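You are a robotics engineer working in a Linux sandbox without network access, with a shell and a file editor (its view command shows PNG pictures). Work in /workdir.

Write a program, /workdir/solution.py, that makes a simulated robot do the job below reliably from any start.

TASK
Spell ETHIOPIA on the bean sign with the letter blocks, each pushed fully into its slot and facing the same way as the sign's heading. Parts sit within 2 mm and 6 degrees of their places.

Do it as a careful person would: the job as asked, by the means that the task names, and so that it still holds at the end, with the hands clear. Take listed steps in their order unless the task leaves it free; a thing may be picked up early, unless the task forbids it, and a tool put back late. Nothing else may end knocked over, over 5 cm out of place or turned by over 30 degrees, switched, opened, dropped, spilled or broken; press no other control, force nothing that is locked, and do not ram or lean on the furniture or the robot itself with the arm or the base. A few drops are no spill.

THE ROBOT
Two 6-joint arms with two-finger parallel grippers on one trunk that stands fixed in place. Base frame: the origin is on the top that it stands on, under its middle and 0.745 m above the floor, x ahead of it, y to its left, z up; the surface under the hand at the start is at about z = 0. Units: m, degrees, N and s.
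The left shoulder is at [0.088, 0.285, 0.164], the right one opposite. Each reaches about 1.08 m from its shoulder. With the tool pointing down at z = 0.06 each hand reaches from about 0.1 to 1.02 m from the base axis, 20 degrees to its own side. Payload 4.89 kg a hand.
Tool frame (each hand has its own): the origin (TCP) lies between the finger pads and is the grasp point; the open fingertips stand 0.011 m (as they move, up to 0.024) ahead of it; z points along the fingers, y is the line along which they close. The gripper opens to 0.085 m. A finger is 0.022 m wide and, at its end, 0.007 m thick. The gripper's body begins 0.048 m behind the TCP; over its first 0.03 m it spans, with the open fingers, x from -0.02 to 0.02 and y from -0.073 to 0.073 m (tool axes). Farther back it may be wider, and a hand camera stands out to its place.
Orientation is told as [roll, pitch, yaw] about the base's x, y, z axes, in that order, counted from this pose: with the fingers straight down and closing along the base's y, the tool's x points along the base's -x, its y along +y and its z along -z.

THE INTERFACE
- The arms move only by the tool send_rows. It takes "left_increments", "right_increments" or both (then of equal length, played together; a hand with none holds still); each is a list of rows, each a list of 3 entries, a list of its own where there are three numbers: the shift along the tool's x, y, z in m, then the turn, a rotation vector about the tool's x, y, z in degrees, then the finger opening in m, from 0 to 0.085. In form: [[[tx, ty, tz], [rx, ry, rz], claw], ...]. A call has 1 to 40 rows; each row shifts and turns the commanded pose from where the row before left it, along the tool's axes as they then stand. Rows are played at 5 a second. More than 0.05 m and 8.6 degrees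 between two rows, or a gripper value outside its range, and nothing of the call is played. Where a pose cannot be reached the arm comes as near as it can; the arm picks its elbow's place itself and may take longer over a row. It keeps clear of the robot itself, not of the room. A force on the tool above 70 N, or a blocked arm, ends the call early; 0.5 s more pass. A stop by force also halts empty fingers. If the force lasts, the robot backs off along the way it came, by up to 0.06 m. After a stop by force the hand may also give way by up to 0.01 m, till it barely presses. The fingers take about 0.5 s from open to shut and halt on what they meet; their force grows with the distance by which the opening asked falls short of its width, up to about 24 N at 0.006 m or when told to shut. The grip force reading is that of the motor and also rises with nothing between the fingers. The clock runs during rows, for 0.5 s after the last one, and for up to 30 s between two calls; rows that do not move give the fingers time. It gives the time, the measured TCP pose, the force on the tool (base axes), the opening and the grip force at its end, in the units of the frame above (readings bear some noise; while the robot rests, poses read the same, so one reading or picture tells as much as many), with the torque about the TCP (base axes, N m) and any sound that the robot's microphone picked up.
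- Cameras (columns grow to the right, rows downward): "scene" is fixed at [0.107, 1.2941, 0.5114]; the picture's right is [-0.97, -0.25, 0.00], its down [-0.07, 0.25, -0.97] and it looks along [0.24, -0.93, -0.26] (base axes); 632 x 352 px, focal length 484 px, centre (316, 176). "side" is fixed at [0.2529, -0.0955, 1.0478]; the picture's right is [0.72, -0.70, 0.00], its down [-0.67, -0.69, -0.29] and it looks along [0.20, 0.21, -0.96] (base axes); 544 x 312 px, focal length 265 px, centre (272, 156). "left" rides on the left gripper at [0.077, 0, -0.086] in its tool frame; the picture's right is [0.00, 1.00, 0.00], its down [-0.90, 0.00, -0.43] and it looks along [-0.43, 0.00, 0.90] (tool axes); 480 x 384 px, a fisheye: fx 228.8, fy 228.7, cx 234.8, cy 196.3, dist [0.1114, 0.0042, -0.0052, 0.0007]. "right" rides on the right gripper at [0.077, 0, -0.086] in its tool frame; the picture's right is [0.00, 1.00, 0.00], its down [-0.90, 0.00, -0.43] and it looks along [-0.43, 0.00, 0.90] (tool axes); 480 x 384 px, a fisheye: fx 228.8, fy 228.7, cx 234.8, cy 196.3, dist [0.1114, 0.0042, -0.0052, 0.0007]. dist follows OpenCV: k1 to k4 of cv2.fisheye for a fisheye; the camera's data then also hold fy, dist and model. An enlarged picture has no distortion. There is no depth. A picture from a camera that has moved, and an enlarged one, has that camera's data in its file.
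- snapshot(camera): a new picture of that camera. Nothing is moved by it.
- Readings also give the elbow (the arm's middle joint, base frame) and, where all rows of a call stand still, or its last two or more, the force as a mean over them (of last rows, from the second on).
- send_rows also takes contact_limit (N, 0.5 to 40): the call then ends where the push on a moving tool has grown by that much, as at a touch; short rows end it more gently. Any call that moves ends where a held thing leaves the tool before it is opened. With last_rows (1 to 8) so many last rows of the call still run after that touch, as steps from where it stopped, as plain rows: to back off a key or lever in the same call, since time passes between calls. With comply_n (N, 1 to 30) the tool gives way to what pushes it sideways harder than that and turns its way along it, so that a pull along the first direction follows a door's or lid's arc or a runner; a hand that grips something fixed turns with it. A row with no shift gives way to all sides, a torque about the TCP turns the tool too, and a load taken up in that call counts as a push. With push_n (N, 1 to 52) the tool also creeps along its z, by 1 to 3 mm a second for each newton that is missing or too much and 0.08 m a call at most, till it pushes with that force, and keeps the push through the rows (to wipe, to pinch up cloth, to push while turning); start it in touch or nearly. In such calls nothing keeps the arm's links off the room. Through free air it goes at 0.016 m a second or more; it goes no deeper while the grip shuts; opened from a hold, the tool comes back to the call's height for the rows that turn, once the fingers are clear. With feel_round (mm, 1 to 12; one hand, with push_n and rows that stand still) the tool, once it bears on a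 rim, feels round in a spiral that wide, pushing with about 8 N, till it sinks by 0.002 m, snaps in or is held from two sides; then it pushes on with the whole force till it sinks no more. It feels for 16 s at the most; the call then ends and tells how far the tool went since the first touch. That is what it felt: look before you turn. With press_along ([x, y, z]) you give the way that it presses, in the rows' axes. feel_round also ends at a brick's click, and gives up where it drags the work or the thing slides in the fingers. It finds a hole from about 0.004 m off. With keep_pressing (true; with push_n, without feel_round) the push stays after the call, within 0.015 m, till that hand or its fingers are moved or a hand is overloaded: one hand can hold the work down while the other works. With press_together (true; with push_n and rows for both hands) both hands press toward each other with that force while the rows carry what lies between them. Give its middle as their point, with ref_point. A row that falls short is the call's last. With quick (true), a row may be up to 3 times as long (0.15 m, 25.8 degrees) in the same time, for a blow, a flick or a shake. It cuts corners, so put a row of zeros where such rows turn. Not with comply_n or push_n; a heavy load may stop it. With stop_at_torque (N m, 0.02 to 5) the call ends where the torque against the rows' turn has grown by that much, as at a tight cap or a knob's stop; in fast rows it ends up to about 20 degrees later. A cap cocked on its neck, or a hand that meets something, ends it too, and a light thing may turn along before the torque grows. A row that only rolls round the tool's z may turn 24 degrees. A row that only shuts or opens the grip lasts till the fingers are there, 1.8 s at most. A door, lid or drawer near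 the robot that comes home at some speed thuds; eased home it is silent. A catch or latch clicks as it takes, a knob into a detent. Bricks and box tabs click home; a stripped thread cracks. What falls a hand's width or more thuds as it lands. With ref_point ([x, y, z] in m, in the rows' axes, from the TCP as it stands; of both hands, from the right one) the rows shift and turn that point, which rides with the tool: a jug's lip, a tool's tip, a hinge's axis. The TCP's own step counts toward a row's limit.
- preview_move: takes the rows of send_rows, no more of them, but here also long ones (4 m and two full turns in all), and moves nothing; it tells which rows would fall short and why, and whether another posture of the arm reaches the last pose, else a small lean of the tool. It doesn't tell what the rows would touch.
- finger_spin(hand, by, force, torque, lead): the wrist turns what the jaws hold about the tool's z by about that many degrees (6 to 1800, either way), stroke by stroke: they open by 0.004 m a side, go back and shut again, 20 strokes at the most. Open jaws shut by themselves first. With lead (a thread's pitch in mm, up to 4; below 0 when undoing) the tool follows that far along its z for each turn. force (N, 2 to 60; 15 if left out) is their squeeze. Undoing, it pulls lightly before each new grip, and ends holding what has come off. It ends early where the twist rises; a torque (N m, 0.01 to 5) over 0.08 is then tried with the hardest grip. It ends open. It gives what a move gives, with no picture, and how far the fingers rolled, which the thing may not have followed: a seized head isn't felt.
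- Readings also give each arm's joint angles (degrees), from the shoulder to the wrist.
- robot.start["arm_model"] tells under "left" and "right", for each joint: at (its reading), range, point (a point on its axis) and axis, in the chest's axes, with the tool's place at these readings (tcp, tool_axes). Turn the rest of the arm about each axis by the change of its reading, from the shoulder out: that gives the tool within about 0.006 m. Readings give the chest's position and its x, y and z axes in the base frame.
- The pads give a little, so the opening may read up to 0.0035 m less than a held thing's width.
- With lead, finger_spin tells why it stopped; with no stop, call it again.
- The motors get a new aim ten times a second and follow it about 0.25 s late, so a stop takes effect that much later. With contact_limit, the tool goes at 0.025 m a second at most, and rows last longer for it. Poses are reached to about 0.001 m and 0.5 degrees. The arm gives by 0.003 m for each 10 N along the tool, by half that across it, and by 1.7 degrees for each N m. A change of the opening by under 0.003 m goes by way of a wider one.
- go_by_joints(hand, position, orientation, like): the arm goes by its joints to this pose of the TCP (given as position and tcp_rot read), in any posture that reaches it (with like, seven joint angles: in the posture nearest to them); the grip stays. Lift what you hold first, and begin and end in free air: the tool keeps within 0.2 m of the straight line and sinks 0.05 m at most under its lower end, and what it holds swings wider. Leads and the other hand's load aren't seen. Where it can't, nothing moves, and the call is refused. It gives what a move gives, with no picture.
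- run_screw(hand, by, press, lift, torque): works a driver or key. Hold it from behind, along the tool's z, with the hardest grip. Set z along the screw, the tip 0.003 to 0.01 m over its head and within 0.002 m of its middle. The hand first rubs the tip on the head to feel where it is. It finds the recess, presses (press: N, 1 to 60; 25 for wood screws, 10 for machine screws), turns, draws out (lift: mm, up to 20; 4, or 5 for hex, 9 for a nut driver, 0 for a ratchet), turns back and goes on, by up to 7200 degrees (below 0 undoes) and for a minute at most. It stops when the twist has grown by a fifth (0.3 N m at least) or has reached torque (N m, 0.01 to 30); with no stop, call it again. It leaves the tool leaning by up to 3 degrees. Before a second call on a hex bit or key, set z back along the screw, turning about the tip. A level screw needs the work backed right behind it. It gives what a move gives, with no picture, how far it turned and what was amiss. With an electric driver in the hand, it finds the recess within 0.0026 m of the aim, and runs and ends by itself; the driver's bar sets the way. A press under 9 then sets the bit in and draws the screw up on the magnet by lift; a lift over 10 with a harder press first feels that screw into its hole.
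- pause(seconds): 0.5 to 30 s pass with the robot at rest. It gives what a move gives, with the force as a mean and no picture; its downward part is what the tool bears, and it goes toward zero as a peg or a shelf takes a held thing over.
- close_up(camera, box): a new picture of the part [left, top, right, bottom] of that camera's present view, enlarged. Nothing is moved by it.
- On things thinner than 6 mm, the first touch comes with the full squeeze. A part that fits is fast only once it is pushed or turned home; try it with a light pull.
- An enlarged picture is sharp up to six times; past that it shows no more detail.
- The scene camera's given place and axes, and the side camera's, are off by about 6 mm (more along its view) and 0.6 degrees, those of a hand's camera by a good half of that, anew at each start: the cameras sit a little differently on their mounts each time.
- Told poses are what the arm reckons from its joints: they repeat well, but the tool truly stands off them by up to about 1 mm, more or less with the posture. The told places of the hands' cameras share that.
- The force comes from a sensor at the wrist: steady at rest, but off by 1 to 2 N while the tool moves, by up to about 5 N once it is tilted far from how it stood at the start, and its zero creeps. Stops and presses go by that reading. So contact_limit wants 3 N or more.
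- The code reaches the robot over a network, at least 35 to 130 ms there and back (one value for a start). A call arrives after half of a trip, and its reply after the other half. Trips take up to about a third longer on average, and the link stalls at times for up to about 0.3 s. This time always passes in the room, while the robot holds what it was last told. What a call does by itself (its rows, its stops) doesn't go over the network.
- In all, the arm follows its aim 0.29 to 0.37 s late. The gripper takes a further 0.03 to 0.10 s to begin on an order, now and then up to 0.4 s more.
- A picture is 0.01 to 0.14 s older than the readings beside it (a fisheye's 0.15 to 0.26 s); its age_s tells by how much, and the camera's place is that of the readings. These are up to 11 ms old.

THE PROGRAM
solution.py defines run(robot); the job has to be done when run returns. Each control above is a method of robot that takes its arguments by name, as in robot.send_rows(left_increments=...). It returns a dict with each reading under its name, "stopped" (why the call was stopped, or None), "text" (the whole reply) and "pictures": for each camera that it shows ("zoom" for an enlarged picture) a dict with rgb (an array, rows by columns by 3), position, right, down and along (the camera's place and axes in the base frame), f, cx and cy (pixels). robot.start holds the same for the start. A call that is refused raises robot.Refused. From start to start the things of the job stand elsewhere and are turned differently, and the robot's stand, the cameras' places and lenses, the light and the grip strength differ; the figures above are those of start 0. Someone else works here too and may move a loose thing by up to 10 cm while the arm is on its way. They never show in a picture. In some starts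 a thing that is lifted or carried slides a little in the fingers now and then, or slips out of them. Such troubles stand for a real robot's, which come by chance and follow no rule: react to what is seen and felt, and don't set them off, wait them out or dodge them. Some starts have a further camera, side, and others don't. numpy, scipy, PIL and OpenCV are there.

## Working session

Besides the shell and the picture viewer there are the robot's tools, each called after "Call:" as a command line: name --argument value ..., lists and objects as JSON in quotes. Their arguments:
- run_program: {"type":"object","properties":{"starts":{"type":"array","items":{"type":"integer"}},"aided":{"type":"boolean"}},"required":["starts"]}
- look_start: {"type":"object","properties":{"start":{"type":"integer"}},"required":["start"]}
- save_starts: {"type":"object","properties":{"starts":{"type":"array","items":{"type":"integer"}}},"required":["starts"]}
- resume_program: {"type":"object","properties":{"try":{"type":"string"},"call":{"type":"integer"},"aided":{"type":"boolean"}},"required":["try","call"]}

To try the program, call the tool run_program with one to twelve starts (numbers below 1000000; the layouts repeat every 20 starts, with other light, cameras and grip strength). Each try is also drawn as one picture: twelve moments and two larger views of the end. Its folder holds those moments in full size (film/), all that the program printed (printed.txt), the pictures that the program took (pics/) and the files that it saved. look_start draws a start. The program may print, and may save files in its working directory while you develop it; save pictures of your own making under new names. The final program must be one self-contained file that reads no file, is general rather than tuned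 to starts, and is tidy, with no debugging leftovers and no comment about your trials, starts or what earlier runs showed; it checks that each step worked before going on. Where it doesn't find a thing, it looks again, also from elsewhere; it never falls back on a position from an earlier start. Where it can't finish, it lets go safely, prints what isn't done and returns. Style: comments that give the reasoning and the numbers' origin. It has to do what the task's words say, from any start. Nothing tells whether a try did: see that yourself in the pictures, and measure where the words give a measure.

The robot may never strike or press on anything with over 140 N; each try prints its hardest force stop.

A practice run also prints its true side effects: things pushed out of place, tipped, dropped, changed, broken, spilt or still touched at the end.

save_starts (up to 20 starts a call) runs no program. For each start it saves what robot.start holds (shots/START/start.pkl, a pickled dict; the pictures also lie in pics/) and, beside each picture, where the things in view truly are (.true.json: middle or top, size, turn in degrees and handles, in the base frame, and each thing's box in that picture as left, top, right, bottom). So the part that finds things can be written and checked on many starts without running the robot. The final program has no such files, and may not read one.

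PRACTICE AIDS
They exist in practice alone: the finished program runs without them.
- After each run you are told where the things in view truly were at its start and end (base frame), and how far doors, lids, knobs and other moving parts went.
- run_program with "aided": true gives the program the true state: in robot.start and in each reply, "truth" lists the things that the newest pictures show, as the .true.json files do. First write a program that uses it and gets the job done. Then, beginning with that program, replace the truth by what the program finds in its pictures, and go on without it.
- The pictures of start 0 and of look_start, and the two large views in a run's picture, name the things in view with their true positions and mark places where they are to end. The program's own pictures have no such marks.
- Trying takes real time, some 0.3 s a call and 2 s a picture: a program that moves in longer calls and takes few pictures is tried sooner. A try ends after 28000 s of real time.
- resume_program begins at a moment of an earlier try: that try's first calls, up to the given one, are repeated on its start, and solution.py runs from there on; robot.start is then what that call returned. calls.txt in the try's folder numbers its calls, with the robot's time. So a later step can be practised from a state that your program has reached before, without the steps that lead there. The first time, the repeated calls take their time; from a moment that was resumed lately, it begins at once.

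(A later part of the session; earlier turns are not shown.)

Call:
run_program --starts '[100,101,102,103,104,105,106,107,108,109]'

```text
start 100: the program ran to its end; ended at 1119 s after 528 calls; force stops 0; side effects: none; picture: runs/016_start100/film.png
truly, at the start (base frame, m): letter e block middle [0.517, -0.028, 0.018], turned 50.0 degrees; letter t block middle [0.514, 0.076, 0.018], turned -25.0 degrees; letter h block middle [0.504, 0.26, 0.008], turned -75.0 degrees; letter i block middle [0.348, 0.128, 0.041], turned 161.0 degrees; letter o block middle [0.347, 0.174, 0.041], turned 112.0 degrees; letter p block middle [0.359, 0.307, 0.041], turned 140.0 degrees; letter i block middle [0.515, -0.098, 0.008], turned 101.0 degrees; letter a block middle [0.522, 0.154, 0.008], turned 77.0 degrees; letter c block middle [0.405, -0.136, 0.045], turned -90.0 degrees; letter n block middle [0.405, 0.048, 0.045], turned -90.0 degrees; letter l block middle [0.405, -0.228, 0.045], turned -90.0 degrees; green parts board middle [0.335, 0.025, 0.014], turned -90.0 degrees; letter k block middle [0.405, 0.186, 0.045], turned -90.0 degrees; bean sign middle [0.275, 0.025, 0.035], turned -90.0 degrees
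truly, at the end (base frame, m): letter e block middle [0.276, 0.175, 0.074], turned -90.0 degrees; letter t block middle [0.275, 0.132, 0.074], turned -90.0 degrees; letter h block middle [0.275, 0.09, 0.074], turned -90.0 degrees; letter i block middle [0.275, 0.046, 0.074], turned -90.0 degrees; letter o block middle [0.276, 0.003, 0.074], turned -90.0 degrees; letter p block middle [0.275, -0.04, 0.074], turned -90.0 degrees; letter i block middle [0.275, -0.082, 0.074], turned -90.0 degrees; letter a block middle [0.276, -0.125, 0.074], turned -90.0 degrees
Looking again: stopped in row 16 (right hand): the held thing left the tool; the commanded pose is now the measured one
Looking again: the H does not go into its slot
Looking again: the T does not go into its slot
ETHIOPIA is spelt and has been read back from the sign.

start 101: the program ran to its end; ended at 357 s after 215 calls; force stops 0; side effects: none; picture: runs/016_start101/film.png
truly, at the start (base frame, m): letter e block middle [0.444, -0.076, 0.041], turned -116.0 degrees; letter t block middle [0.473, 0.068, 0.029], turned -11.0 degrees; letter h block middle [0.408, 0.322, 0.029], turned 50.0 degrees; letter i block middle [0.349, -0.182, 0.041], turned -63.0 degrees; letter o block middle [0.49, -0.196, 0.029], turned 127.0 degrees; letter p block middle [0.343, 0.192, 0.041], turned 48.0 degrees; letter i block middle [0.496, -0.236, 0.008], turned -67.0 degrees; letter a block middle [0.496, 0.213, 0.029], turned -99.0 degrees; letter k block middle [0.405, 0.136, 0.045], turned -90.0 degrees; letter n block middle [0.405, -0.002, 0.045], turned -90.0 degrees; letter l block middle [0.405, -0.278, 0.045], turned -90.0 degrees; letter c block middle [0.405, -0.186, 0.045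], turned -90.0 degrees; green parts board middle [0.335, -0.025, 0.014], turned -90.0 degrees; bean sign middle [0.275, -0.025, 0.035], turned -90.0 degrees
truly, at the end (base frame, m): letter e block middle [0.275, 0.125, 0.074], turned -89.0 degrees; letter t block middle [0.275, 0.082, 0.074], turned -90.0 degrees; letter h block middle [0.275, 0.039, 0.074], turned -90.0 degrees; letter i block middle [0.275, -0.004, 0.074], turned -90.0 degrees; letter o block middle [0.275, -0.046, 0.074], turned -90.0 degrees; letter p block middle [0.275, -0.09, 0.074], turned -90.0 degrees; letter i block middle [0.276, -0.132, 0.074], turned -90.0 degrees; letter a block middle [0.275, -0.176, 0.074], turned -90.0 degrees
ETHIOPIA is spelt and has been read back from the sign.

start 102: the program ran to its end; ended at 449 s after 252 calls; force stops 0; side effects: none; picture: runs/016_start102/film.png
truly, at the start (base frame, m): letter e block middle [0.407, 0.247, 0.041], turned -52.0 degrees; letter t block middle [0.391, 0.068, 0.041], turned -88.0 degrees; letter h block middle [0.398, -0.109, 0.041], turned -65.0 degrees; letter i block middle [0.405, 0.178, 0.041], turned 45.0 degrees; letter o block middle [0.306, 0.147, 0.041], turned 3.0 degrees; letter p block middle [0.303, 0.009, 0.041], turned 36.0 degrees; letter i block middle [0.382, -0.248, 0.008], turned -135.0 degrees; letter a block middle [0.338, 0.395, 0.029], turned -99.0 degrees; letter l block middle [0.355, -0.178, 0.045], turned -90.0 degrees; letter c block middle [0.355, -0.086, 0.045], turned -90.0 degrees; letter k block middle [0.355, 0.236, 0.045], turned -90.0 degrees; letter n block middle [0.355, 0.098, 0.045], turned -90.0 degrees; green parts board middle [0.285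, 0.075, 0.014], turned -90.0 degrees
truly, at the end (base frame, m): letter e block middle [0.225, 0.226, 0.074], turned -90.0 degrees; letter t block middle [0.225, 0.182, 0.074], turned -90.0 degrees; letter h block middle [0.225, 0.139, 0.074], turned -90.0 degrees; letter i block middle [0.226, 0.096, 0.074], turned -90.0 degrees; letter o block middle [0.226, 0.053, 0.074], turned -90.0 degrees; letter p block middle [0.225, 0.01, 0.074], turned -90.0 degrees; letter i block middle [0.225, -0.032, 0.074], turned -90.0 degrees; letter a block middle [0.226, -0.076, 0.074], turned -90.0 degrees
Looking again: the left fingers are 0 mm apart, not 16
ETHIOPIA is spelt and has been read back from the sign.

start 103: the program ran to its end; ended at 507 s after 274 calls; force stops 0; side effects: none; picture: runs/016_start103/film.png
truly, at the start (base frame, m): letter e block middle [0.395, -0.175, 0.008], turned 84.0 degrees; letter t block middle [0.264, -0.139, 0.041], turned -109.0 degrees; letter h block middle [0.404, -0.036, 0.029], turned 91.0 degrees; letter i block middle [0.423, 0.249, 0.018], turned -62.0 degrees; letter o block middle [0.401, 0.054, 0.029], turned -158.0 degrees; letter p block middle [0.267, 0.357, 0.041], turned 16.0 degrees; letter i block middle [0.35, -0.094, 0.041], turned 33.0 degrees; letter a block middle [0.274, 0.193, 0.041], turned -98.0 degrees; letter n block middle [0.305, 0.098, 0.045], turned -90.0 degrees; letter k block middle [0.305, 0.236, 0.045], turned -90.0 degrees; letter c block middle [0.305, -0.086, 0.045], turned -90.0 degrees; letter l block middle [0.305, -0.178, 0.045], turned -90.0 degrees
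truly, at the end (base frame, m): letter e block middle [0.175, 0.225, 0.074], turned -90.0 degrees; letter t block middle [0.175, 0.182, 0.074], turned -90.0 degrees; letter h block middle [0.175, 0.139, 0.074], turned -90.0 degrees; letter i block middle [0.175, -0.032, 0.074], turned -90.0 degrees; letter o block middle [0.175, 0.053, 0.074], turned -90.0 degrees; letter p block middle [0.175, 0.01, 0.074], turned -90.0 degrees; letter i block middle [0.175, 0.096, 0.074], turned -90.0 degrees; letter a block middle [0.175, -0.076, 0.074], turned -90.0 degrees
Looking again: stopped in row 7 (right hand): the held thing left the tool; the commanded pose is now the measured one
ETHIOPIA is spelt and has been read back from the sign.

start 104: the program ran to its end; ended at 440 s after 250 calls; force stops 0; side effects: none; picture: runs/016_start104/film.png
truly, at the start (base frame, m): letter e block middle [0.264, 0.211, 0.041], turned 32.0 degrees; letter t block middle [0.353, -0.168, 0.041], turned -85.0 degrees; letter h block middle [0.388, 0.194, 0.008], turned 167.0 degrees; letter i block middle [0.425, -0.078, 0.018], turned -172.0 degrees; letter o block middle [0.271, 0.282, 0.041], turned -70.0 degrees; letter p block middle [0.275, 0.419, 0.008], turned -161.0 degrees; letter i block middle [0.251, 0.057, 0.041], turned 105.0 degrees; letter a block middle [0.369, 0.377, 0.029], turned -8.0 degrees; letter n block middle [0.305, 0.098, 0.045], turned -90.0 degrees; letter c block middle [0.305, -0.086, 0.045], turned -90.0 degrees; letter l block middle [0.305, -0.178, 0.045], turned -90.0 degrees; letter k block middle [0.305, 0.236, 0.045], turned -90.0 degrees; green parts board middle [0.235, 0.075, 0.014], turned -90.0 degrees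; bean sign middle [0.175, 0.075, 0.035], turned -90.0 degrees
truly, at the end (base frame, m): letter e block middle [0.175, 0.225, 0.074], turned -90.0 degrees; letter t block middle [0.175, 0.182, 0.074], turned -90.0 degrees; letter h block middle [0.175, 0.139, 0.074], turned -90.0 degrees; letter i block middle [0.175, -0.033, 0.074], turned -90.0 degrees; letter o block middle [0.176, 0.053, 0.074], turned -90.0 degrees; letter p block middle [0.175, 0.01, 0.074], turned -90.0 degrees; letter i block middle [0.175, 0.096, 0.074], turned -90.0 degrees; letter a block middle [0.175, -0.075, 0.074], turned -90.0 degrees
ETHIOPIA is spelt and has been read back from the sign.

start 105: the program ran to its end; ended at 374 s after 208 calls; force stops 0; side effects: none; picture: runs/016_start105/film.png
truly, at the start (base frame, m): letter e block middle [0.268, 0.226, 0.041], turned -175.0 degrees; letter t block middle [0.259, 0.18, 0.041], turned 103.0 degrees; letter h block middle [0.261, 0.269, 0.041], turned 138.0 degrees; letter i block middle [0.352, -0.068, 0.041], turned -144.0 degrees; letter o block middle [0.39, -0.132, 0.029], turned 131.0 degrees; letter p block middle [0.254, -0.011, 0.041], turned -65.0 degrees; letter i block middle [0.345, 0.045, 0.041], turned 76.0 degrees; letter a block middle [0.38, 0.276, 0.029], turned -106.0 degrees; letter n block middle [0.305, 0.048, 0.045], turned -90.0 degrees; letter k block middle [0.305, 0.186, 0.045], turned -90.0 degrees; letter c block middle [0.305, -0.136, 0.045], turned -90.0 degrees; letter l block middle [0.305, -0.228, 0.045], turned -90.0 degrees; green parts board middle [0.235, 0.025, 0.014], turned -90.0 degrees; bean sign middle [0.175, 0.025, 0.035], turned -90.0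 degrees
truly, at the end (base frame, m): letter e block middle [0.175, 0.175, 0.074], turned -90.0 degrees; letter t block middle [0.175, 0.132, 0.074], turned -90.0 degrees; letter h block middle [0.175, 0.089, 0.074], turned -90.0 degrees; letter i block middle [0.175, 0.046, 0.074], turned -90.0 degrees; letter o block middle [0.175, 0.003, 0.074], turned -90.0 degrees; letter p block middle [0.175, -0.04, 0.074], turned -90.0 degrees; letter i block middle [0.175, -0.083, 0.074], turned -90.0 degrees; letter a block middle [0.175, -0.125, 0.074], turned -90.0 degrees
ETHIOPIA is spelt and has been read back from the sign.

start 106: the program ran to its end; ended at 389 s after 217 calls; force stops 0; side effects: none; picture: runs/016_start106/film.png
truly, at the start (base frame, m): letter e block middle [0.494, 0.175, 0.029], turned 145.0 degrees; letter t block middle [0.492, -0.239, 0.008], turned 90.0 degrees; letter h block middle [0.355, 0.105, 0.041], turned -34.0 degrees; letter i block middle [0.446, -0.001, 0.041], turned 83.0 degrees; letter o block middle [0.351, -0.191, 0.041], turned -171.0 degrees; letter p block middle [0.321, 0.25, 0.041], turned 91.0 degrees; letter i block middle [0.492, -0.18, 0.029], turned 124.0 degrees; letter a block middle [0.494, 0.261, 0.029], turned -12.0 degrees; letter k block middle [0.405, 0.186, 0.045], turned -90.0 degrees; letter n block middle [0.405, 0.048, 0.045], turned -90.0 degrees; letter l block middle [0.405, -0.228, 0.045], turned -90.0 degrees; green parts board middle [0.335, 0.025, 0.014], turned -90.0 degrees; bean sign middle [0.275, 0.025, 0.035], turned -90.0 degrees; letter c block middle [0.405, -0.136, 0.045], turned -90.0 degrees
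truly, at the end (base frame, m): letter e block middle [0.275, 0.176, 0.074], turned -90.0 degrees; letter t block middle [0.275, 0.133, 0.074], turned -90.0 degrees; letter h block middle [0.275, 0.09, 0.074], turned -90.0 degrees; letter i block middle [0.275, 0.047, 0.074], turned -90.0 degrees; letter o block middle [0.275, 0.003, 0.074], turned -90.0 degrees; letter p block middle [0.275, -0.04, 0.074], turned -90.0 degrees; letter i block middle [0.275, -0.082, 0.074], turned -90.0 degrees; letter a block middle [0.275, -0.126, 0.074], turned -90.0 degrees
ETHIOPIA is spelt and has been read back from the sign.

start 107: the program ran to its end; ended at 448 s after 231 calls; force stops 0; side effects: none; picture: runs/016_start107/film.png
truly, at the start (base frame, m): letter e block middle [0.433, -0.187, 0.029], turned -125.0 degrees; letter t block middle [0.297, -0.078, 0.041], turned 77.0 degrees; letter h block middle [0.295, 0.214, 0.041], turned -178.0 degrees; letter i block middle [0.458, 0.19, 0.008], turned -99.0 degrees; letter o block middle [0.454, -0.056, 0.029], turned -56.0 degrees; letter p block middle [0.287, 0.361, 0.041], turned -162.0 degrees; letter i block middle [0.443, -0.11, 0.029], turned 104.0 degrees; letter a block middle [0.464, 0.066, 0.008], turned -97.0 degrees; letter l block middle [0.355, -0.178, 0.045], turned -90.0 degrees; letter k block middle [0.355, 0.236, 0.045], turned -90.0 degrees; letter c block middle [0.355, -0.086, 0.045], turned -90.0 degrees; letter n block middle [0.355, 0.098, 0.045], turned -90.0 degrees; green parts board middle [0.285, 0.075, 0.014], turned -90.0 degrees
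truly, at the end (base frame, m): letter e block middle [0.226, 0.225, 0.074], turned -90.0 degrees; letter t block middle [0.225, 0.182, 0.074], turned -90.0 degrees; letter h block middle [0.225, 0.139, 0.074], turned -90.0 degrees; letter i block middle [0.225, -0.033, 0.074], turned -90.0 degrees; letter o block middle [0.225, 0.053, 0.074], turned -90.0 degrees; letter p block middle [0.225, 0.01, 0.074], turned -90.0 degrees; letter i block middle [0.225, 0.096, 0.074], turned -90.0 degrees; letter a block middle [0.225, -0.076, 0.074], turned -90.0 degrees
ETHIOPIA is spelt and has been read back from the sign.

start 108: the program ran to its end; ended at 575 s after 291 calls; force stops 0; side effects: none; picture: runs/016_start108/film.png
truly, at the start (base frame, m): letter e block middle [0.298, 0.165, 0.041], turned 35.0 degrees; letter t block middle [0.191, -0.051, 0.041], turned -141.0 degrees; letter h block middle [0.208, 0.102, 0.041], turned -152.0 degrees; letter i block middle [0.217, -0.143, 0.041], turned -54.0 degrees; letter o block middle [0.347, 0.139, 0.029], turned 88.0 degrees; letter p block middle [0.171, 0.303, 0.008], turned -151.0 degrees; letter i block middle [0.341, -0.22, 0.029], turned -63.0 degrees; letter a block middle [0.209, 0.187, 0.041], turned -66.0 degrees; letter n block middle [0.255, -0.002, 0.045], turned -90.0 degrees; letter c block middle [0.255, -0.186, 0.045], turned -90.0 degrees; letter k block middle [0.255, 0.136, 0.045], turned -90.0 degrees; letter l block middle [0.255, -0.278, 0.045], turned -90.0 degrees; green parts board middle [0.185, -0.025, 0.014], turned -90.0 degrees
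truly, at the end (base frame, m): letter e block middle [0.125, 0.125, 0.074], turned -91.0 degrees; letter t block middle [0.125, 0.082, 0.074], turned -90.0 degrees; letter h block middle [0.125, 0.039, 0.074], turned -90.0 degrees; letter i block middle [0.125, -0.004, 0.074], turned -90.0 degrees; letter o block middle [0.125, -0.047, 0.074], turned -90.0 degrees; letter p block middle [0.125, -0.09, 0.074], turned -90.0 degrees; letter i block middle [0.125, -0.133, 0.074], turned -90.0 degrees; letter a block middle [0.125, -0.176, 0.074], turned -90.0 degrees
Looking again: the left fingers are 0 mm apart, not 16
Looking again: stopped in row 11 (right hand): the held thing left the tool; the commanded pose is now the measured one
ETHIOPIA is spelt and has been read back from the sign.

start 109: the program ran to its end; ended at 363 s after 218 calls; force stops 0; side effects: none; picture: runs/016_start109/film.png
truly, at the start (base frame, m): letter e block middle [0.479, 0.188, 0.029], turned -16.0 degrees; letter t block middle [0.357, 0.366, 0.041], turned -137.0 degrees; letter h block middle [0.504, 0.386, 0.029], turned 124.0 degrees; letter i block middle [0.527, 0.115, 0.008], turned -117.0 degrees; letter o block middle [0.36, 0.055, 0.041], turned 142.0 degrees; letter p block middle [0.41, 0.435, 0.029], turned 66.0 degrees; letter i block middle [0.365, 0.209, 0.041], turned -35.0 degrees; letter a block middle [0.345, 0.273, 0.041], turned -11.0 degrees; letter k block middle [0.405, 0.286, 0.045], turned -90.0 degrees; letter c block middle [0.405, -0.036, 0.045], turned -90.0 degrees; letter n block middle [0.405, 0.148, 0.045], turned -90.0 degrees; bean sign middle [0.275, 0.125, 0.035], turned -90.0 degrees; letter l block middle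 [0.405, -0.128, 0.045], turned -90.0 degrees; green parts board middle [0.335, 0.125, 0.014], turned -90.0 degrees
truly, at the end (base frame, m): letter e block middle [0.275, 0.276, 0.074], turned -90.0 degrees; letter t block middle [0.275, 0.232, 0.074], turned -90.0 degrees; letter h block middle [0.276, 0.189, 0.074], turned -90.0 degrees; letter i block middle [0.275, 0.017, 0.074], turned -90.0 degrees; letter o block middle [0.276, 0.103, 0.074], turned -90.0 degrees; letter p block middle [0.275, 0.06, 0.074], turned -90.0 degrees; letter i block middle [0.275, 0.146, 0.074], turned -90.0 degrees; letter a block middle [0.275, -0.026, 0.074], turned -90.0 degrees
ETHIOPIA is spelt and has been read back from the sign.
```

View /workdir/runs/016_start100/film.png

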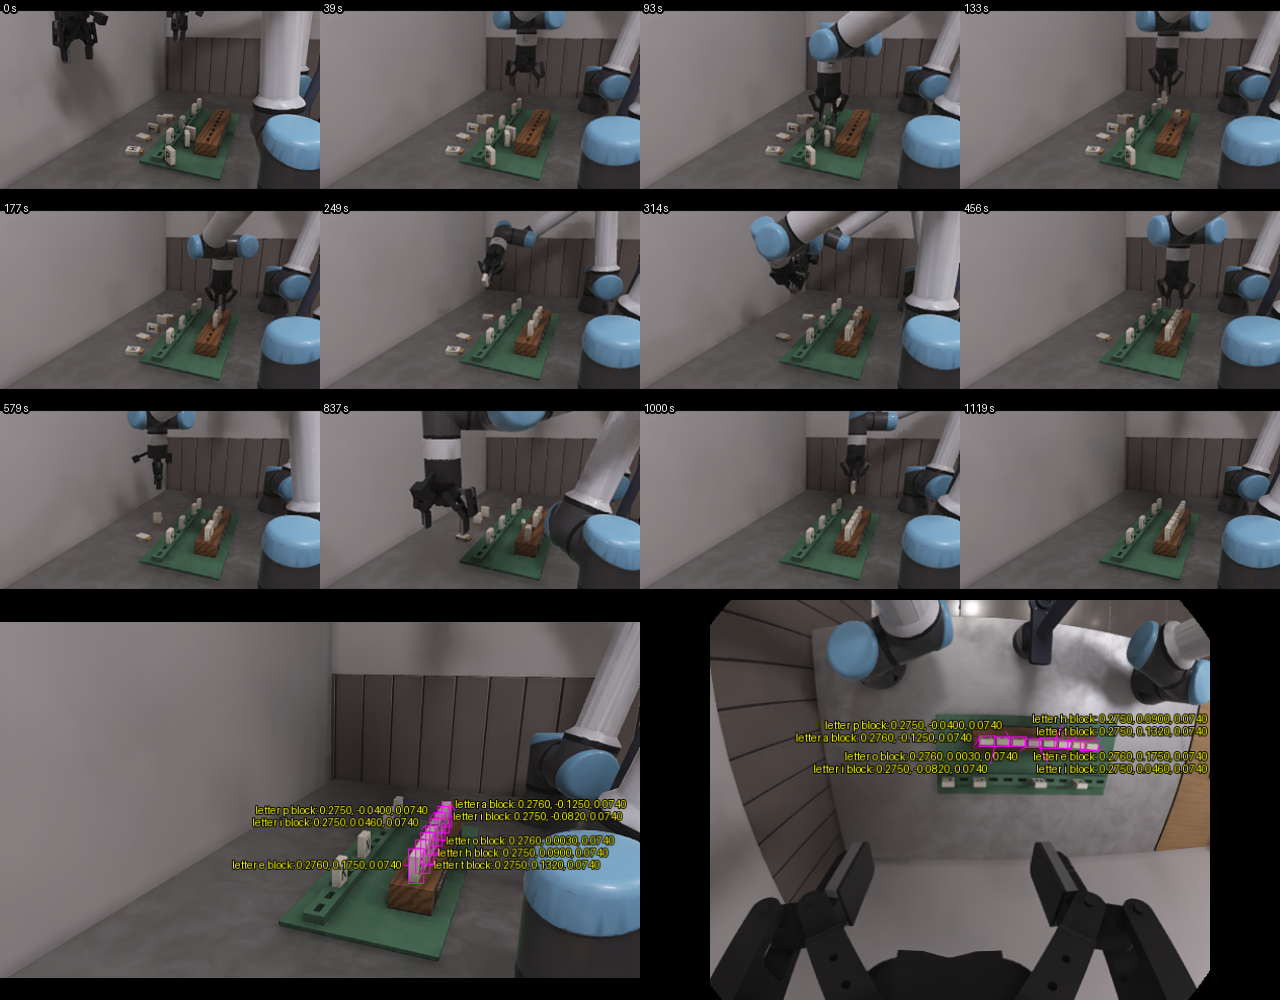

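```bash
cd /workdir; ls runs/016_start100 | head; ls runs/016_start100/pics | wc -l; head -c 1500 runs/016_start100/calls.txt; echo; wc runs/016_start100/calls.txt; cat dev/t_calls.py; cat src/z_dev.py
```

```text
calls.txt
film
film.png
pics
printed.txt
solution.py
306
1 1.5 s send_rows
2 3.8 s send_rows
3 6.7 s send_rows
4 9.0 s send_rows
5 9.1 s snapshot
6 14.9 s send_rows
7 15.0 s snapshot
8 18.5 s send_rows
9 18.6 s snapshot
10 20.7 s send_rows
11 20.8 s snapshot
12 24.3 s send_rows
13 24.4 s snapshot
14 27.1 s send_rows
15 27.1 s snapshot
16 29.2 s send_rows
17 29.3 s snapshot
18 32.2 s send_rows
19 32.2 s snapshot
20 35.8 s send_rows
21 39.3 s send_rows
22 39.3 s snapshot
23 42.8 s send_rows
24 42.9 s snapshot
25 45.0 s send_rows
26 45.1 s snapshot
27 48.6 s send_rows
28 48.6 s snapshot
29 51.4 s send_rows
30 51.4 s snapshot
31 53.5 s send_rows
32 53.6 s snapshot
33 56.5 s send_rows
34 56.6 s snapshot
35 93.1 s send_rows
36 93.1 s close_up
37 94.3 s send_rows
38 96.3 s send_rows
39 97.4 s send_rows
40 99.1 s send_rows
41 105.5 s send_rows
42 105.5 s close_up
43 105.7 s close_up
44 107.0 s send_rows
45 110.2 s send_rows
46 111.3 s send_rows
47 113.3 s send_rows
48 115.0 s send_rows
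49 116.5 s send_rows
50 118.0 s send_rows
51 118.1 s close_up
52 119.3 s send_rows
53 123.4 s send_rows
54 123.5 s close_up
55 124.6 s send_rows
56 126.7 s send_rows
57 127.8 s send_rows
58 129.5 s send_rows
59 133.4 s send_rows
60 133.4 s close_up
61 133.6 s close_up
62 134.9 s send_rows
63 138.2 s send_rows
64 139.2 s send_rows
65 141.4 s send_rows
66 143.1 s send_rows
67 145.0 s send_rows
68 146.5 s send_rows
69 146.5 s close_up
70 147.7 s send_rows
71 154.9 s send_rows
72 154.9 s close_up
73 156.0 s send_rows
74 158.1 s send_rows
75 159.2 s send_rows
76 
  528  2112 11387 runs/016_start100/calls.txt
import sys,pickle,numpy as np
sys.path.insert(0,'/workdir'); import solution as S
d,a,b=sys.argv[1],int(sys.argv[2]),int(sys.argv[3])
c=pickle.load(open(d+'/calls.pkl','rb'))
for i in range(a-1,min(b,len(c))):
    n,k,r=c[i]
    if n!='send_rows': print(i+1,n,k.get('camera')); continue
    h='left' if 'left_increments' in k else 'right'
    q=np.delete(r[h+'_joint angles'],2)
    print(i+1,h[0],len(k[h+'_increments']),{x:y for x,y in k.items() if x in('contact_limit','push_n','feel_round')} or '',r[h+'_position'],r[h+'_tcp_rot'],'w',r[h+'_gripper_width'],'q',q.round().astype(int),'F',r[h+'_ft_force'],(r['stopped'] or '')[8:60])
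    if len(sys.argv)>4: print('     corners',S.forward(h,q)[1][3:].round(3).tolist(),'elbow',r[h+'_elbow'])


# ---------------- development harness (not in the final program)
import pickle, time, traceback
_LOG=[]; _R=[None]
def _fmt(a):
    if isinstance(a,(list,tuple,np.ndarray)): return '['+' '.join(_fmt(x) for x in a)+']'
    if isinstance(a,(float,np.floating)): return f'{a:.4f}' if 0<abs(a)<0.05 else f'{a:.2f}'
    return str(a)
def log(*a):
    r=_R[0]; _LOG.append(f"{r.t if r else 0:6.1f} #{len(r.calls) if r else 0} "+' '.join(_fmt(x) for x in a))
_KEPT=[]; _CAP=[5,1000]
class _Abort(Exception): pass
def keep(tag,view,guess,frame,score,extra):
    r=_R[0]; pic={k:v for k,v in view.picture.items() if k!='rgb'}
    _KEPT.append(dict(tag=tag,call=len(r.calls),hand=view.hand,pic=pic,png=cv2.imencode('.png',view.picture['rgb'])[1],tool=view.tool,mount=view.mount,tint=view.tint,
        fingers=view.fingers,blockers=view.blockers,guess=guess,frame=frame,score=score,extra=extra,truth=r.calls[-1][2].get('truth')))
_SURV=[]
def keep_survey(sp,views):
    r=_R[0]; truth={}
    for n,k,x in r.calls[::-1]:
        if n=='snapshot' and len(truth)<len(views): truth[len(truth)]=x.get('truth') or []
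    _SURV.append(dict(call=len(r.calls),stand=sp.stand,truth=list({(t['name'],tuple(t['centre'])):t for l in truth.values() for t in l}.values()),
        views=[dict(hand=v.hand,pic={k:x for k,x in v.picture.items() if k!='rgb'},png=cv2.imencode('.png',v.picture['rgb'])[1],tool=v.tool,mount=v.mount,tint=v.tint,fingers=v.fingers,blockers=v.blockers) for v in views]))
class _Recorder:
    def __init__(s,robot): s.r=robot; s.start=robot.start; s.Refused=robot.Refused; s.calls=[]; s.t=0; s.truth=None
    def __getattr__(s,name):
        def f(**k):
            if s.t>_CAP[1] or sum('Looking again' in l for l in _LOG)>=_CAP[0]: raise _Abort()
            r=getattr(s.r,name)(**k); s.t=r.get('t',s.t)
            s.calls.append((name,k,{**r,'pictures':{c:{a:b for a,b in p.items() if a!='rgb'} for c,p in r.get('pictures',{}).items()}}))
            if r.get('stopped') and 'contact_limit' not in k and 'push_n' not in k: log('STOPPED',r['stopped'])
            for l in r.get('text','').split('\n'):
                if 'heard' in l or 'leant' in l: log('SOUND',l[:100]); 'leant' in l and _print(l)
            return r
        return f
_run=run; _print=print
def print(*a,**k):
    log('PRINT',*a); _print(*[str(x)[:75] for x in a],**k)
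def run(robot):
    r=_R[0]=_Recorder(robot); t0=time.time()
    try: _run(r)
    except _Abort: _print('DEV CAP')
    except Exception: _print(traceback.format_exc()[-700:])
    _print('real',round(time.time()-t0),'cpu',round(time.process_time()))
    open('dev.txt','w').write('\n'.join(_LOG)+'\n'); pickle.dump(r.calls,open('calls.pkl','wb')); pickle.dump(_KEPT,open('kept.pkl','wb')); pickle.dump(_SURV,open('surveys.pkl','wb'))
```

```bash
cd /workdir; ls runs/016_start100/pics | grep png | tr '\n' ' '; echo; awk '$2>290' runs/016_start100/calls.txt | awk '{printf "%s:%s:%s ", $1,$2,substr($4,1,2)}'; cat runs/016_start100/printed.txt; cat dev/mont.py
```

```text
000_left.png 000_right.png 000_scene.png 000_side.png 006_right.png 009_right.png 011_right.png 014_right.png 016_right.png 019_right.png 021_right.png 024_right.png 028_left.png 030_left.png 033_left.png 035_left.png 038_left.png 040_left.png 043_left.png 046_zoom.png 054_zoom.png 055_zoom.png 065_zoom.png 068_zoom.png 076_zoom.png 077_zoom.png 086_zoom.png 090_zoom.png 097_zoom.png 098_zoom.png 107_zoom.png 109_zoom.png 117_zoom.png 119_zoom.png 128_zoom.png 129_zoom.png 138_zoom.png 142_zoom.png 149_zoom.png 151_zoom.png 160_zoom.png 161_zoom.png 171_zoom.png 174_zoom.png 181_zoom.png 183_zoom.png 192_zoom.png 193_zoom.png 202_zoom.png 207_zoom.png 213_zoom.png 215_zoom.png 216_zoom.png 218_zoom.png 229_right.png 232_right.png 234_right.png 236_right.png 238_right.png 240_right.png 242_right.png 246_left.png 248_left.png 250_left.png 252_left.png 254_left.png 256_left.png 258_left.png 261_zoom.png 267_zoom.png 268_zoom.png 279_zoom.png 280_zoom.png 292_zoom.png 293_zoom.png 309_left.png 311_left.png 313_left.png 315_left.png 318_left.png 320_left.png 322_left.png 325_right.png 327_right.png 329_right.png 331_right.png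 333_right.png 335_right.png 337_right.png 340_zoom.png 346_zoom.png 347_zoom.png 359_zoom.png 360_zoom.png 371_zoom.png 372_zoom.png 389_right.png 391_right.png 393_right.png 395_right.png 397_right.png 399_right.png 401_right.png 404_left.png 406_left.png 408_left.png 410_left.png 413_left.png 415_left.png 417_left.png 419_left.png 421_left.png 424_left.png 426_left.png 428_left.png 431_right.png 433_right.png 435_right.png 437_right.png 439_right.png 441_right.png 445_zoom.png 448_zoom.png 454_zoom.png 455_zoom.png 463_zoom.png 466_zoom.png 473_zoom.png 474_zoom.png 482_zoom.png 484_zoom.png 490_zoom.png 492_zoom.png 493_zoom.png 495_zoom.png 504_zoom.png 505_zoom.png 513_zoom.png 516_zoom.png 526_zoom.png 533_zoom.png 535_zoom.png 543_zoom.png 544_zoom.png 552_zoom.png 555_zoom.png 558_zoom.png 561_zoom.png 564_zoom.png 567_zoom.png 570_zoom.png 573_zoom.png 577_zoom.png 
148:292.1:se 149:293.9:se 150:296.0:se 151:303.7:se 152:303.8:cl 153:309.8:se 154:309.8:cl 155:311.4:se 156:313.5:se 157:314.6:se 158:315.7:se 159:317.4:se 160:321.1:se 161:329.5:se 162:329.5:cl 163:329.6:cl 164:330.9:se 165:334.2:se 166:335.3:se 167:337.0:se 168:338.7:se 169:340.2:se 170:341.7:se 171:341.8:cl 172:343.0:se 173:346.7:se 174:351.2:se 175:351.2:cl 176:352.4:se 177:354.5:se 178:356.2:se 179:358.3:se 180:362.6:se 181:362.7:cl 182:367.2:se 183:367.2:cl 184:367.3:cl 185:369.3:se 186:369.4:cl 187:370.9:se 188:373.0:se 189:374.1:se 190:375.2:se 191:376.9:se 192:380.8:se 193:384.9:se 194:386.0:se 195:387.7:se 196:387.7:sn 197:391.3:se 198:391.3:sn 199:393.4:se 200:393.4:sn 201:397.0:se 202:397.0:sn 203:399.7:se 204:399.8:sn 205:401.9:se 206:401.9:sn 207:404.9:se 208:404.9:sn 209:408.4:se 210:411.9:se 211:412.0:sn 212:415.5:se 213:415.5:sn 214:417.6:se 215:417.7:sn 216:421.2:se 217:421.2:sn 218:424.0:se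 219:424.0:sn 220:426.1:se 221:426.2:sn 222:429.1:se 223:429.3:sn 224:455.9:se 225:455.9:cl 226:457.1:se 227:459.2:se 228:460.3:se 229:461.8:se 230:463.2:se 231:463.3:cl 232:463.4:cl 233:464.7:se 234:467.8:se 235:468.9:se 236:470.2:se 237:471.9:se 238:488.7:se 239:490.4:se 240:491.9:se 241:493.2:se 242:493.3:cl 243:493.4:cl 244:494.7:se 245:497.6:se 246:498.7:se 247:500.1:se 248:501.8:se 249:518.7:se 250:520.4:se 251:521.9:se 252:523.0:se 253:524.3:se 254:524.3:cl 255:524.5:cl 256:525.8:se 257:528.7:se 258:529.8:se 259:531.1:se 260:532.8:se 261:549.7:se 262:551.4:se 263:552.9:se 264:554.0:se 265:557.7:se 266:560.2:se 267:561.3:se 268:563.2:se 269:566.5:se 270:566.6:sn 271:570.1:se 272:570.2:sn 273:572.3:se 274:572.3:sn 275:575.8:se 276:575.9:sn 277:578.6:se 278:578.6:sn 279:580.8:se 280:580.8:sn 281:583.7:se 282:583.8:sn 283:587.5:se 284:591.2:se 285:591.3:sn 286:594.8:se 287:594.9:sn 288:597.0:se 289:597.0:sn 290:600.6:se 291:600.6:sn 292:603.3:se 293:603.4:sn 294:605.5:se 295:605.5:sn 296:608.5:se 297:608.5:sn 298:642.9:se 299:642.9:cl 300:644.1:se 301:646.2:se 302:647.3:se 303:648.8:se 304:650.2:se 305:650.3:cl 306:650.4:cl 307:651.7:se 308:654.8:se 309:655.9:se 310:657.3:se 311:659.0:se 312:676.2:se 313:677.9:se 314:679.4:se 315:680.5:se 316:682.0:se 317:682.0:cl 318:682.1:cl 319:683.4:se 320:686.7:se 321:687.8:se 322:689.1:se 323:690.8:se 324:707.7:se 325:709.5:se 326:711.0:se 327:712.1:se 328:713.4:se 329:713.4:cl 330:713.5:cl 331:714.9:se 332:718.1:se 333:719.3:se 334:720.6:se 335:722.4:se 336:739.3:se 337:741.0:se 338:742.4:se 339:743.5:se 340:747.5:se 341:749.8:se 342:750.9:se 343:752.8:se 344:756.3:se 345:756.4:sn 346:759.9:se 347:759.9:sn 348:762.0:se 349:762.1:sn 350:765.6:se 351:765.7:sn 352:768.4:se 353:768.5:sn 354:770.6:se 355:770.6:sn 356:773.6:se 357:773.6:sn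 358:776.9:se 359:780.5:se 360:780.5:sn 361:784.0:se 362:784.1:sn 363:786.2:se 364:786.3:sn 365:789.8:se 366:789.9:sn 367:792.6:se 368:792.6:sn 369:794.8:se 370:794.8:sn 371:797.7:se 372:797.8:sn 373:831.3:se 374:831.4:sn 375:833.5:se 376:833.5:sn 377:836.9:se 378:836.9:sn 379:839.4:se 380:839.6:sn 381:841.7:se 382:841.8:sn 383:847.5:se 384:851.4:se 385:851.5:sn 386:853.6:se 387:853.6:sn 388:856.0:se 389:856.0:sn 390:858.4:se 391:858.4:sn 392:860.9:se 393:861.0:sn 394:863.3:se 395:863.3:sn 396:899.0:se 397:905.6:se 398:905.6:cl 399:907.1:se 400:913.8:se 401:913.9:cl 402:915.0:se 403:917.1:se 404:918.2:se 405:920.1:se 406:923.6:se 407:923.6:cl 408:923.8:cl 409:925.0:se 410:928.3:se 411:929.4:se 412:931.6:se 413:933.3:se 414:934.8:se 415:936.3:se 416:936.3:cl 417:937.5:se 418:941.2:se 419:941.3:cl 420:942.4:se 421:944.5:se 422:945.6:se 423:947.5:se 424:951.0:se 425:951.1:cl 426:951.2:cl 427:952.5:se 428:955.8:se 429:956.9:se 430:958.5:se 431:960.1:se 432:961.7:se 433:963.1:se 434:963.2:cl 435:966.8:se 436:966.9:cl 437:968.0:se 438:970.1:se 439:971.8:se 440:973.9:se 441:977.4:se 442:977.5:cl 443:982.0:se 444:982.0:cl 445:982.1:cl 446:984.1:se 447:984.1:cl 448:985.8:se 449:987.8:se 450:988.9:se 451:990.0:se 452:991.7:se 453:995.6:se 454:999.5:se 455:999.8:cl 456:1000.0:cl 457:1001.3:se 458:1004.6:se 459:1005.7:se 460:1007.7:se 461:1009.4:se 462:1010.9:se 463:1012.4:se 464:1012.5:cl 465:1013.9:se 466:1018.0:se 467:1018.1:cl 468:1019.2:se 469:1021.3:se 470:1023.0:se 471:1024.9:se 472:1029.4:se 473:1031.8:se 474:1032.9:se 475:1035.0:se 476:1043.4:se 477:1043.4:cl 478:1044.5:se 479:1046.7:se 480:1047.7:se 481:1049.8:se 482:1058.0:se 483:1058.0:cl 484:1062.0:se 485:1062.1:cl 486:1063.7:se 487:1065.6:se 488:1066.7:se 489:1067.8:se 490:1069.5:se 491:1073.2:se 492:1075.7:se 493:1075.7:cl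 494:1075.9:cl 495:1077.2:se 496:1080.5:se 497:1081.5:se 498:1083.6:se 499:1085.3:se 500:1086.8:se 501:1088.3:se 502:1088.3:cl 503:1089.5:se 504:1091.8:se 505:1091.9:cl 506:1093.2:se 507:1094.5:se 508:1094.6:cl 509:1095.9:se 510:1097.2:se 511:1097.3:cl 512:1098.6:se 513:1100.1:se 514:1100.1:cl 515:1101.5:se 516:1102.8:se 517:1102.8:cl 518:1104.2:se 519:1105.5:se 520:1105.6:cl 521:1106.9:se 522:1108.2:se 523:1108.2:cl 524:1109.6:se 525:1113.7:se 526:1113.8:cl 527:1115.1:se 528:1119.0:se Looking again: stopped in row 16 (right hand): the held thing left the tool; the commanded pose is now the measured one
Looking again: the H does not go into its slot
Looking again: the T does not go into its slot
ETHIOPIA is spelt and has been read back from the sign.
import sys,cv2,numpy as np,os
def mont(files,out,cols=4,cell=480):
    ims=[]
    for f in files:
        i=cv2.imread(f) if isinstance(f,str) else f
        s=cell/max(i.shape[:2]); 
        if abs(s-1)>1e-3: i=cv2.resize(i,None,fx=s,fy=s,interpolation=cv2.INTER_AREA if s<1 else cv2.INTER_CUBIC)
        c=np.zeros((cell,cell,3),np.uint8); c[:i.shape[0],:i.shape[1]]=i[:cell,:cell]
        if isinstance(f,str): cv2.putText(c,os.path.basename(f)[:-4],(5,15),0,0.5,(0,255,255),1)
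        ims.append(c)
    while len(ims)%cols: ims.append(np.zeros_like(ims[0]))
    cv2.imwrite(out,np.vstack([np.hstack(ims[i:i+cols]) for i in range(0,len(ims),cols)]))
if __name__=='__main__': mont(sys.argv[4:],sys.argv[1],int(sys.argv[2]),int(sys.argv[3]))
```

```bash
cd /workdir/runs/016_start100/pics; python3 /workdir/dev/mont.py /tmp/m.png 5 320 207_zoom.png 213_zoom.png 215_zoom.png 216_zoom.png 218_zoom.png 261_zoom.png 267_zoom.png 268_zoom.png 279_zoom.png 280_zoom.png 340_zoom.png 346_zoom.png 347_zoom.png 359_zoom.png 360_zoom.png 445_zoom.png 448_zoom.png 454_zoom.png 455_zoom.png 463_zoom.png; python3 /workdir/dev/mont.py /tmp/m2.png 3 480 232_right.png 229_right.png 248_left.png 311_left.png 327_right.png 391_right.png
```

```text
(no output)
```

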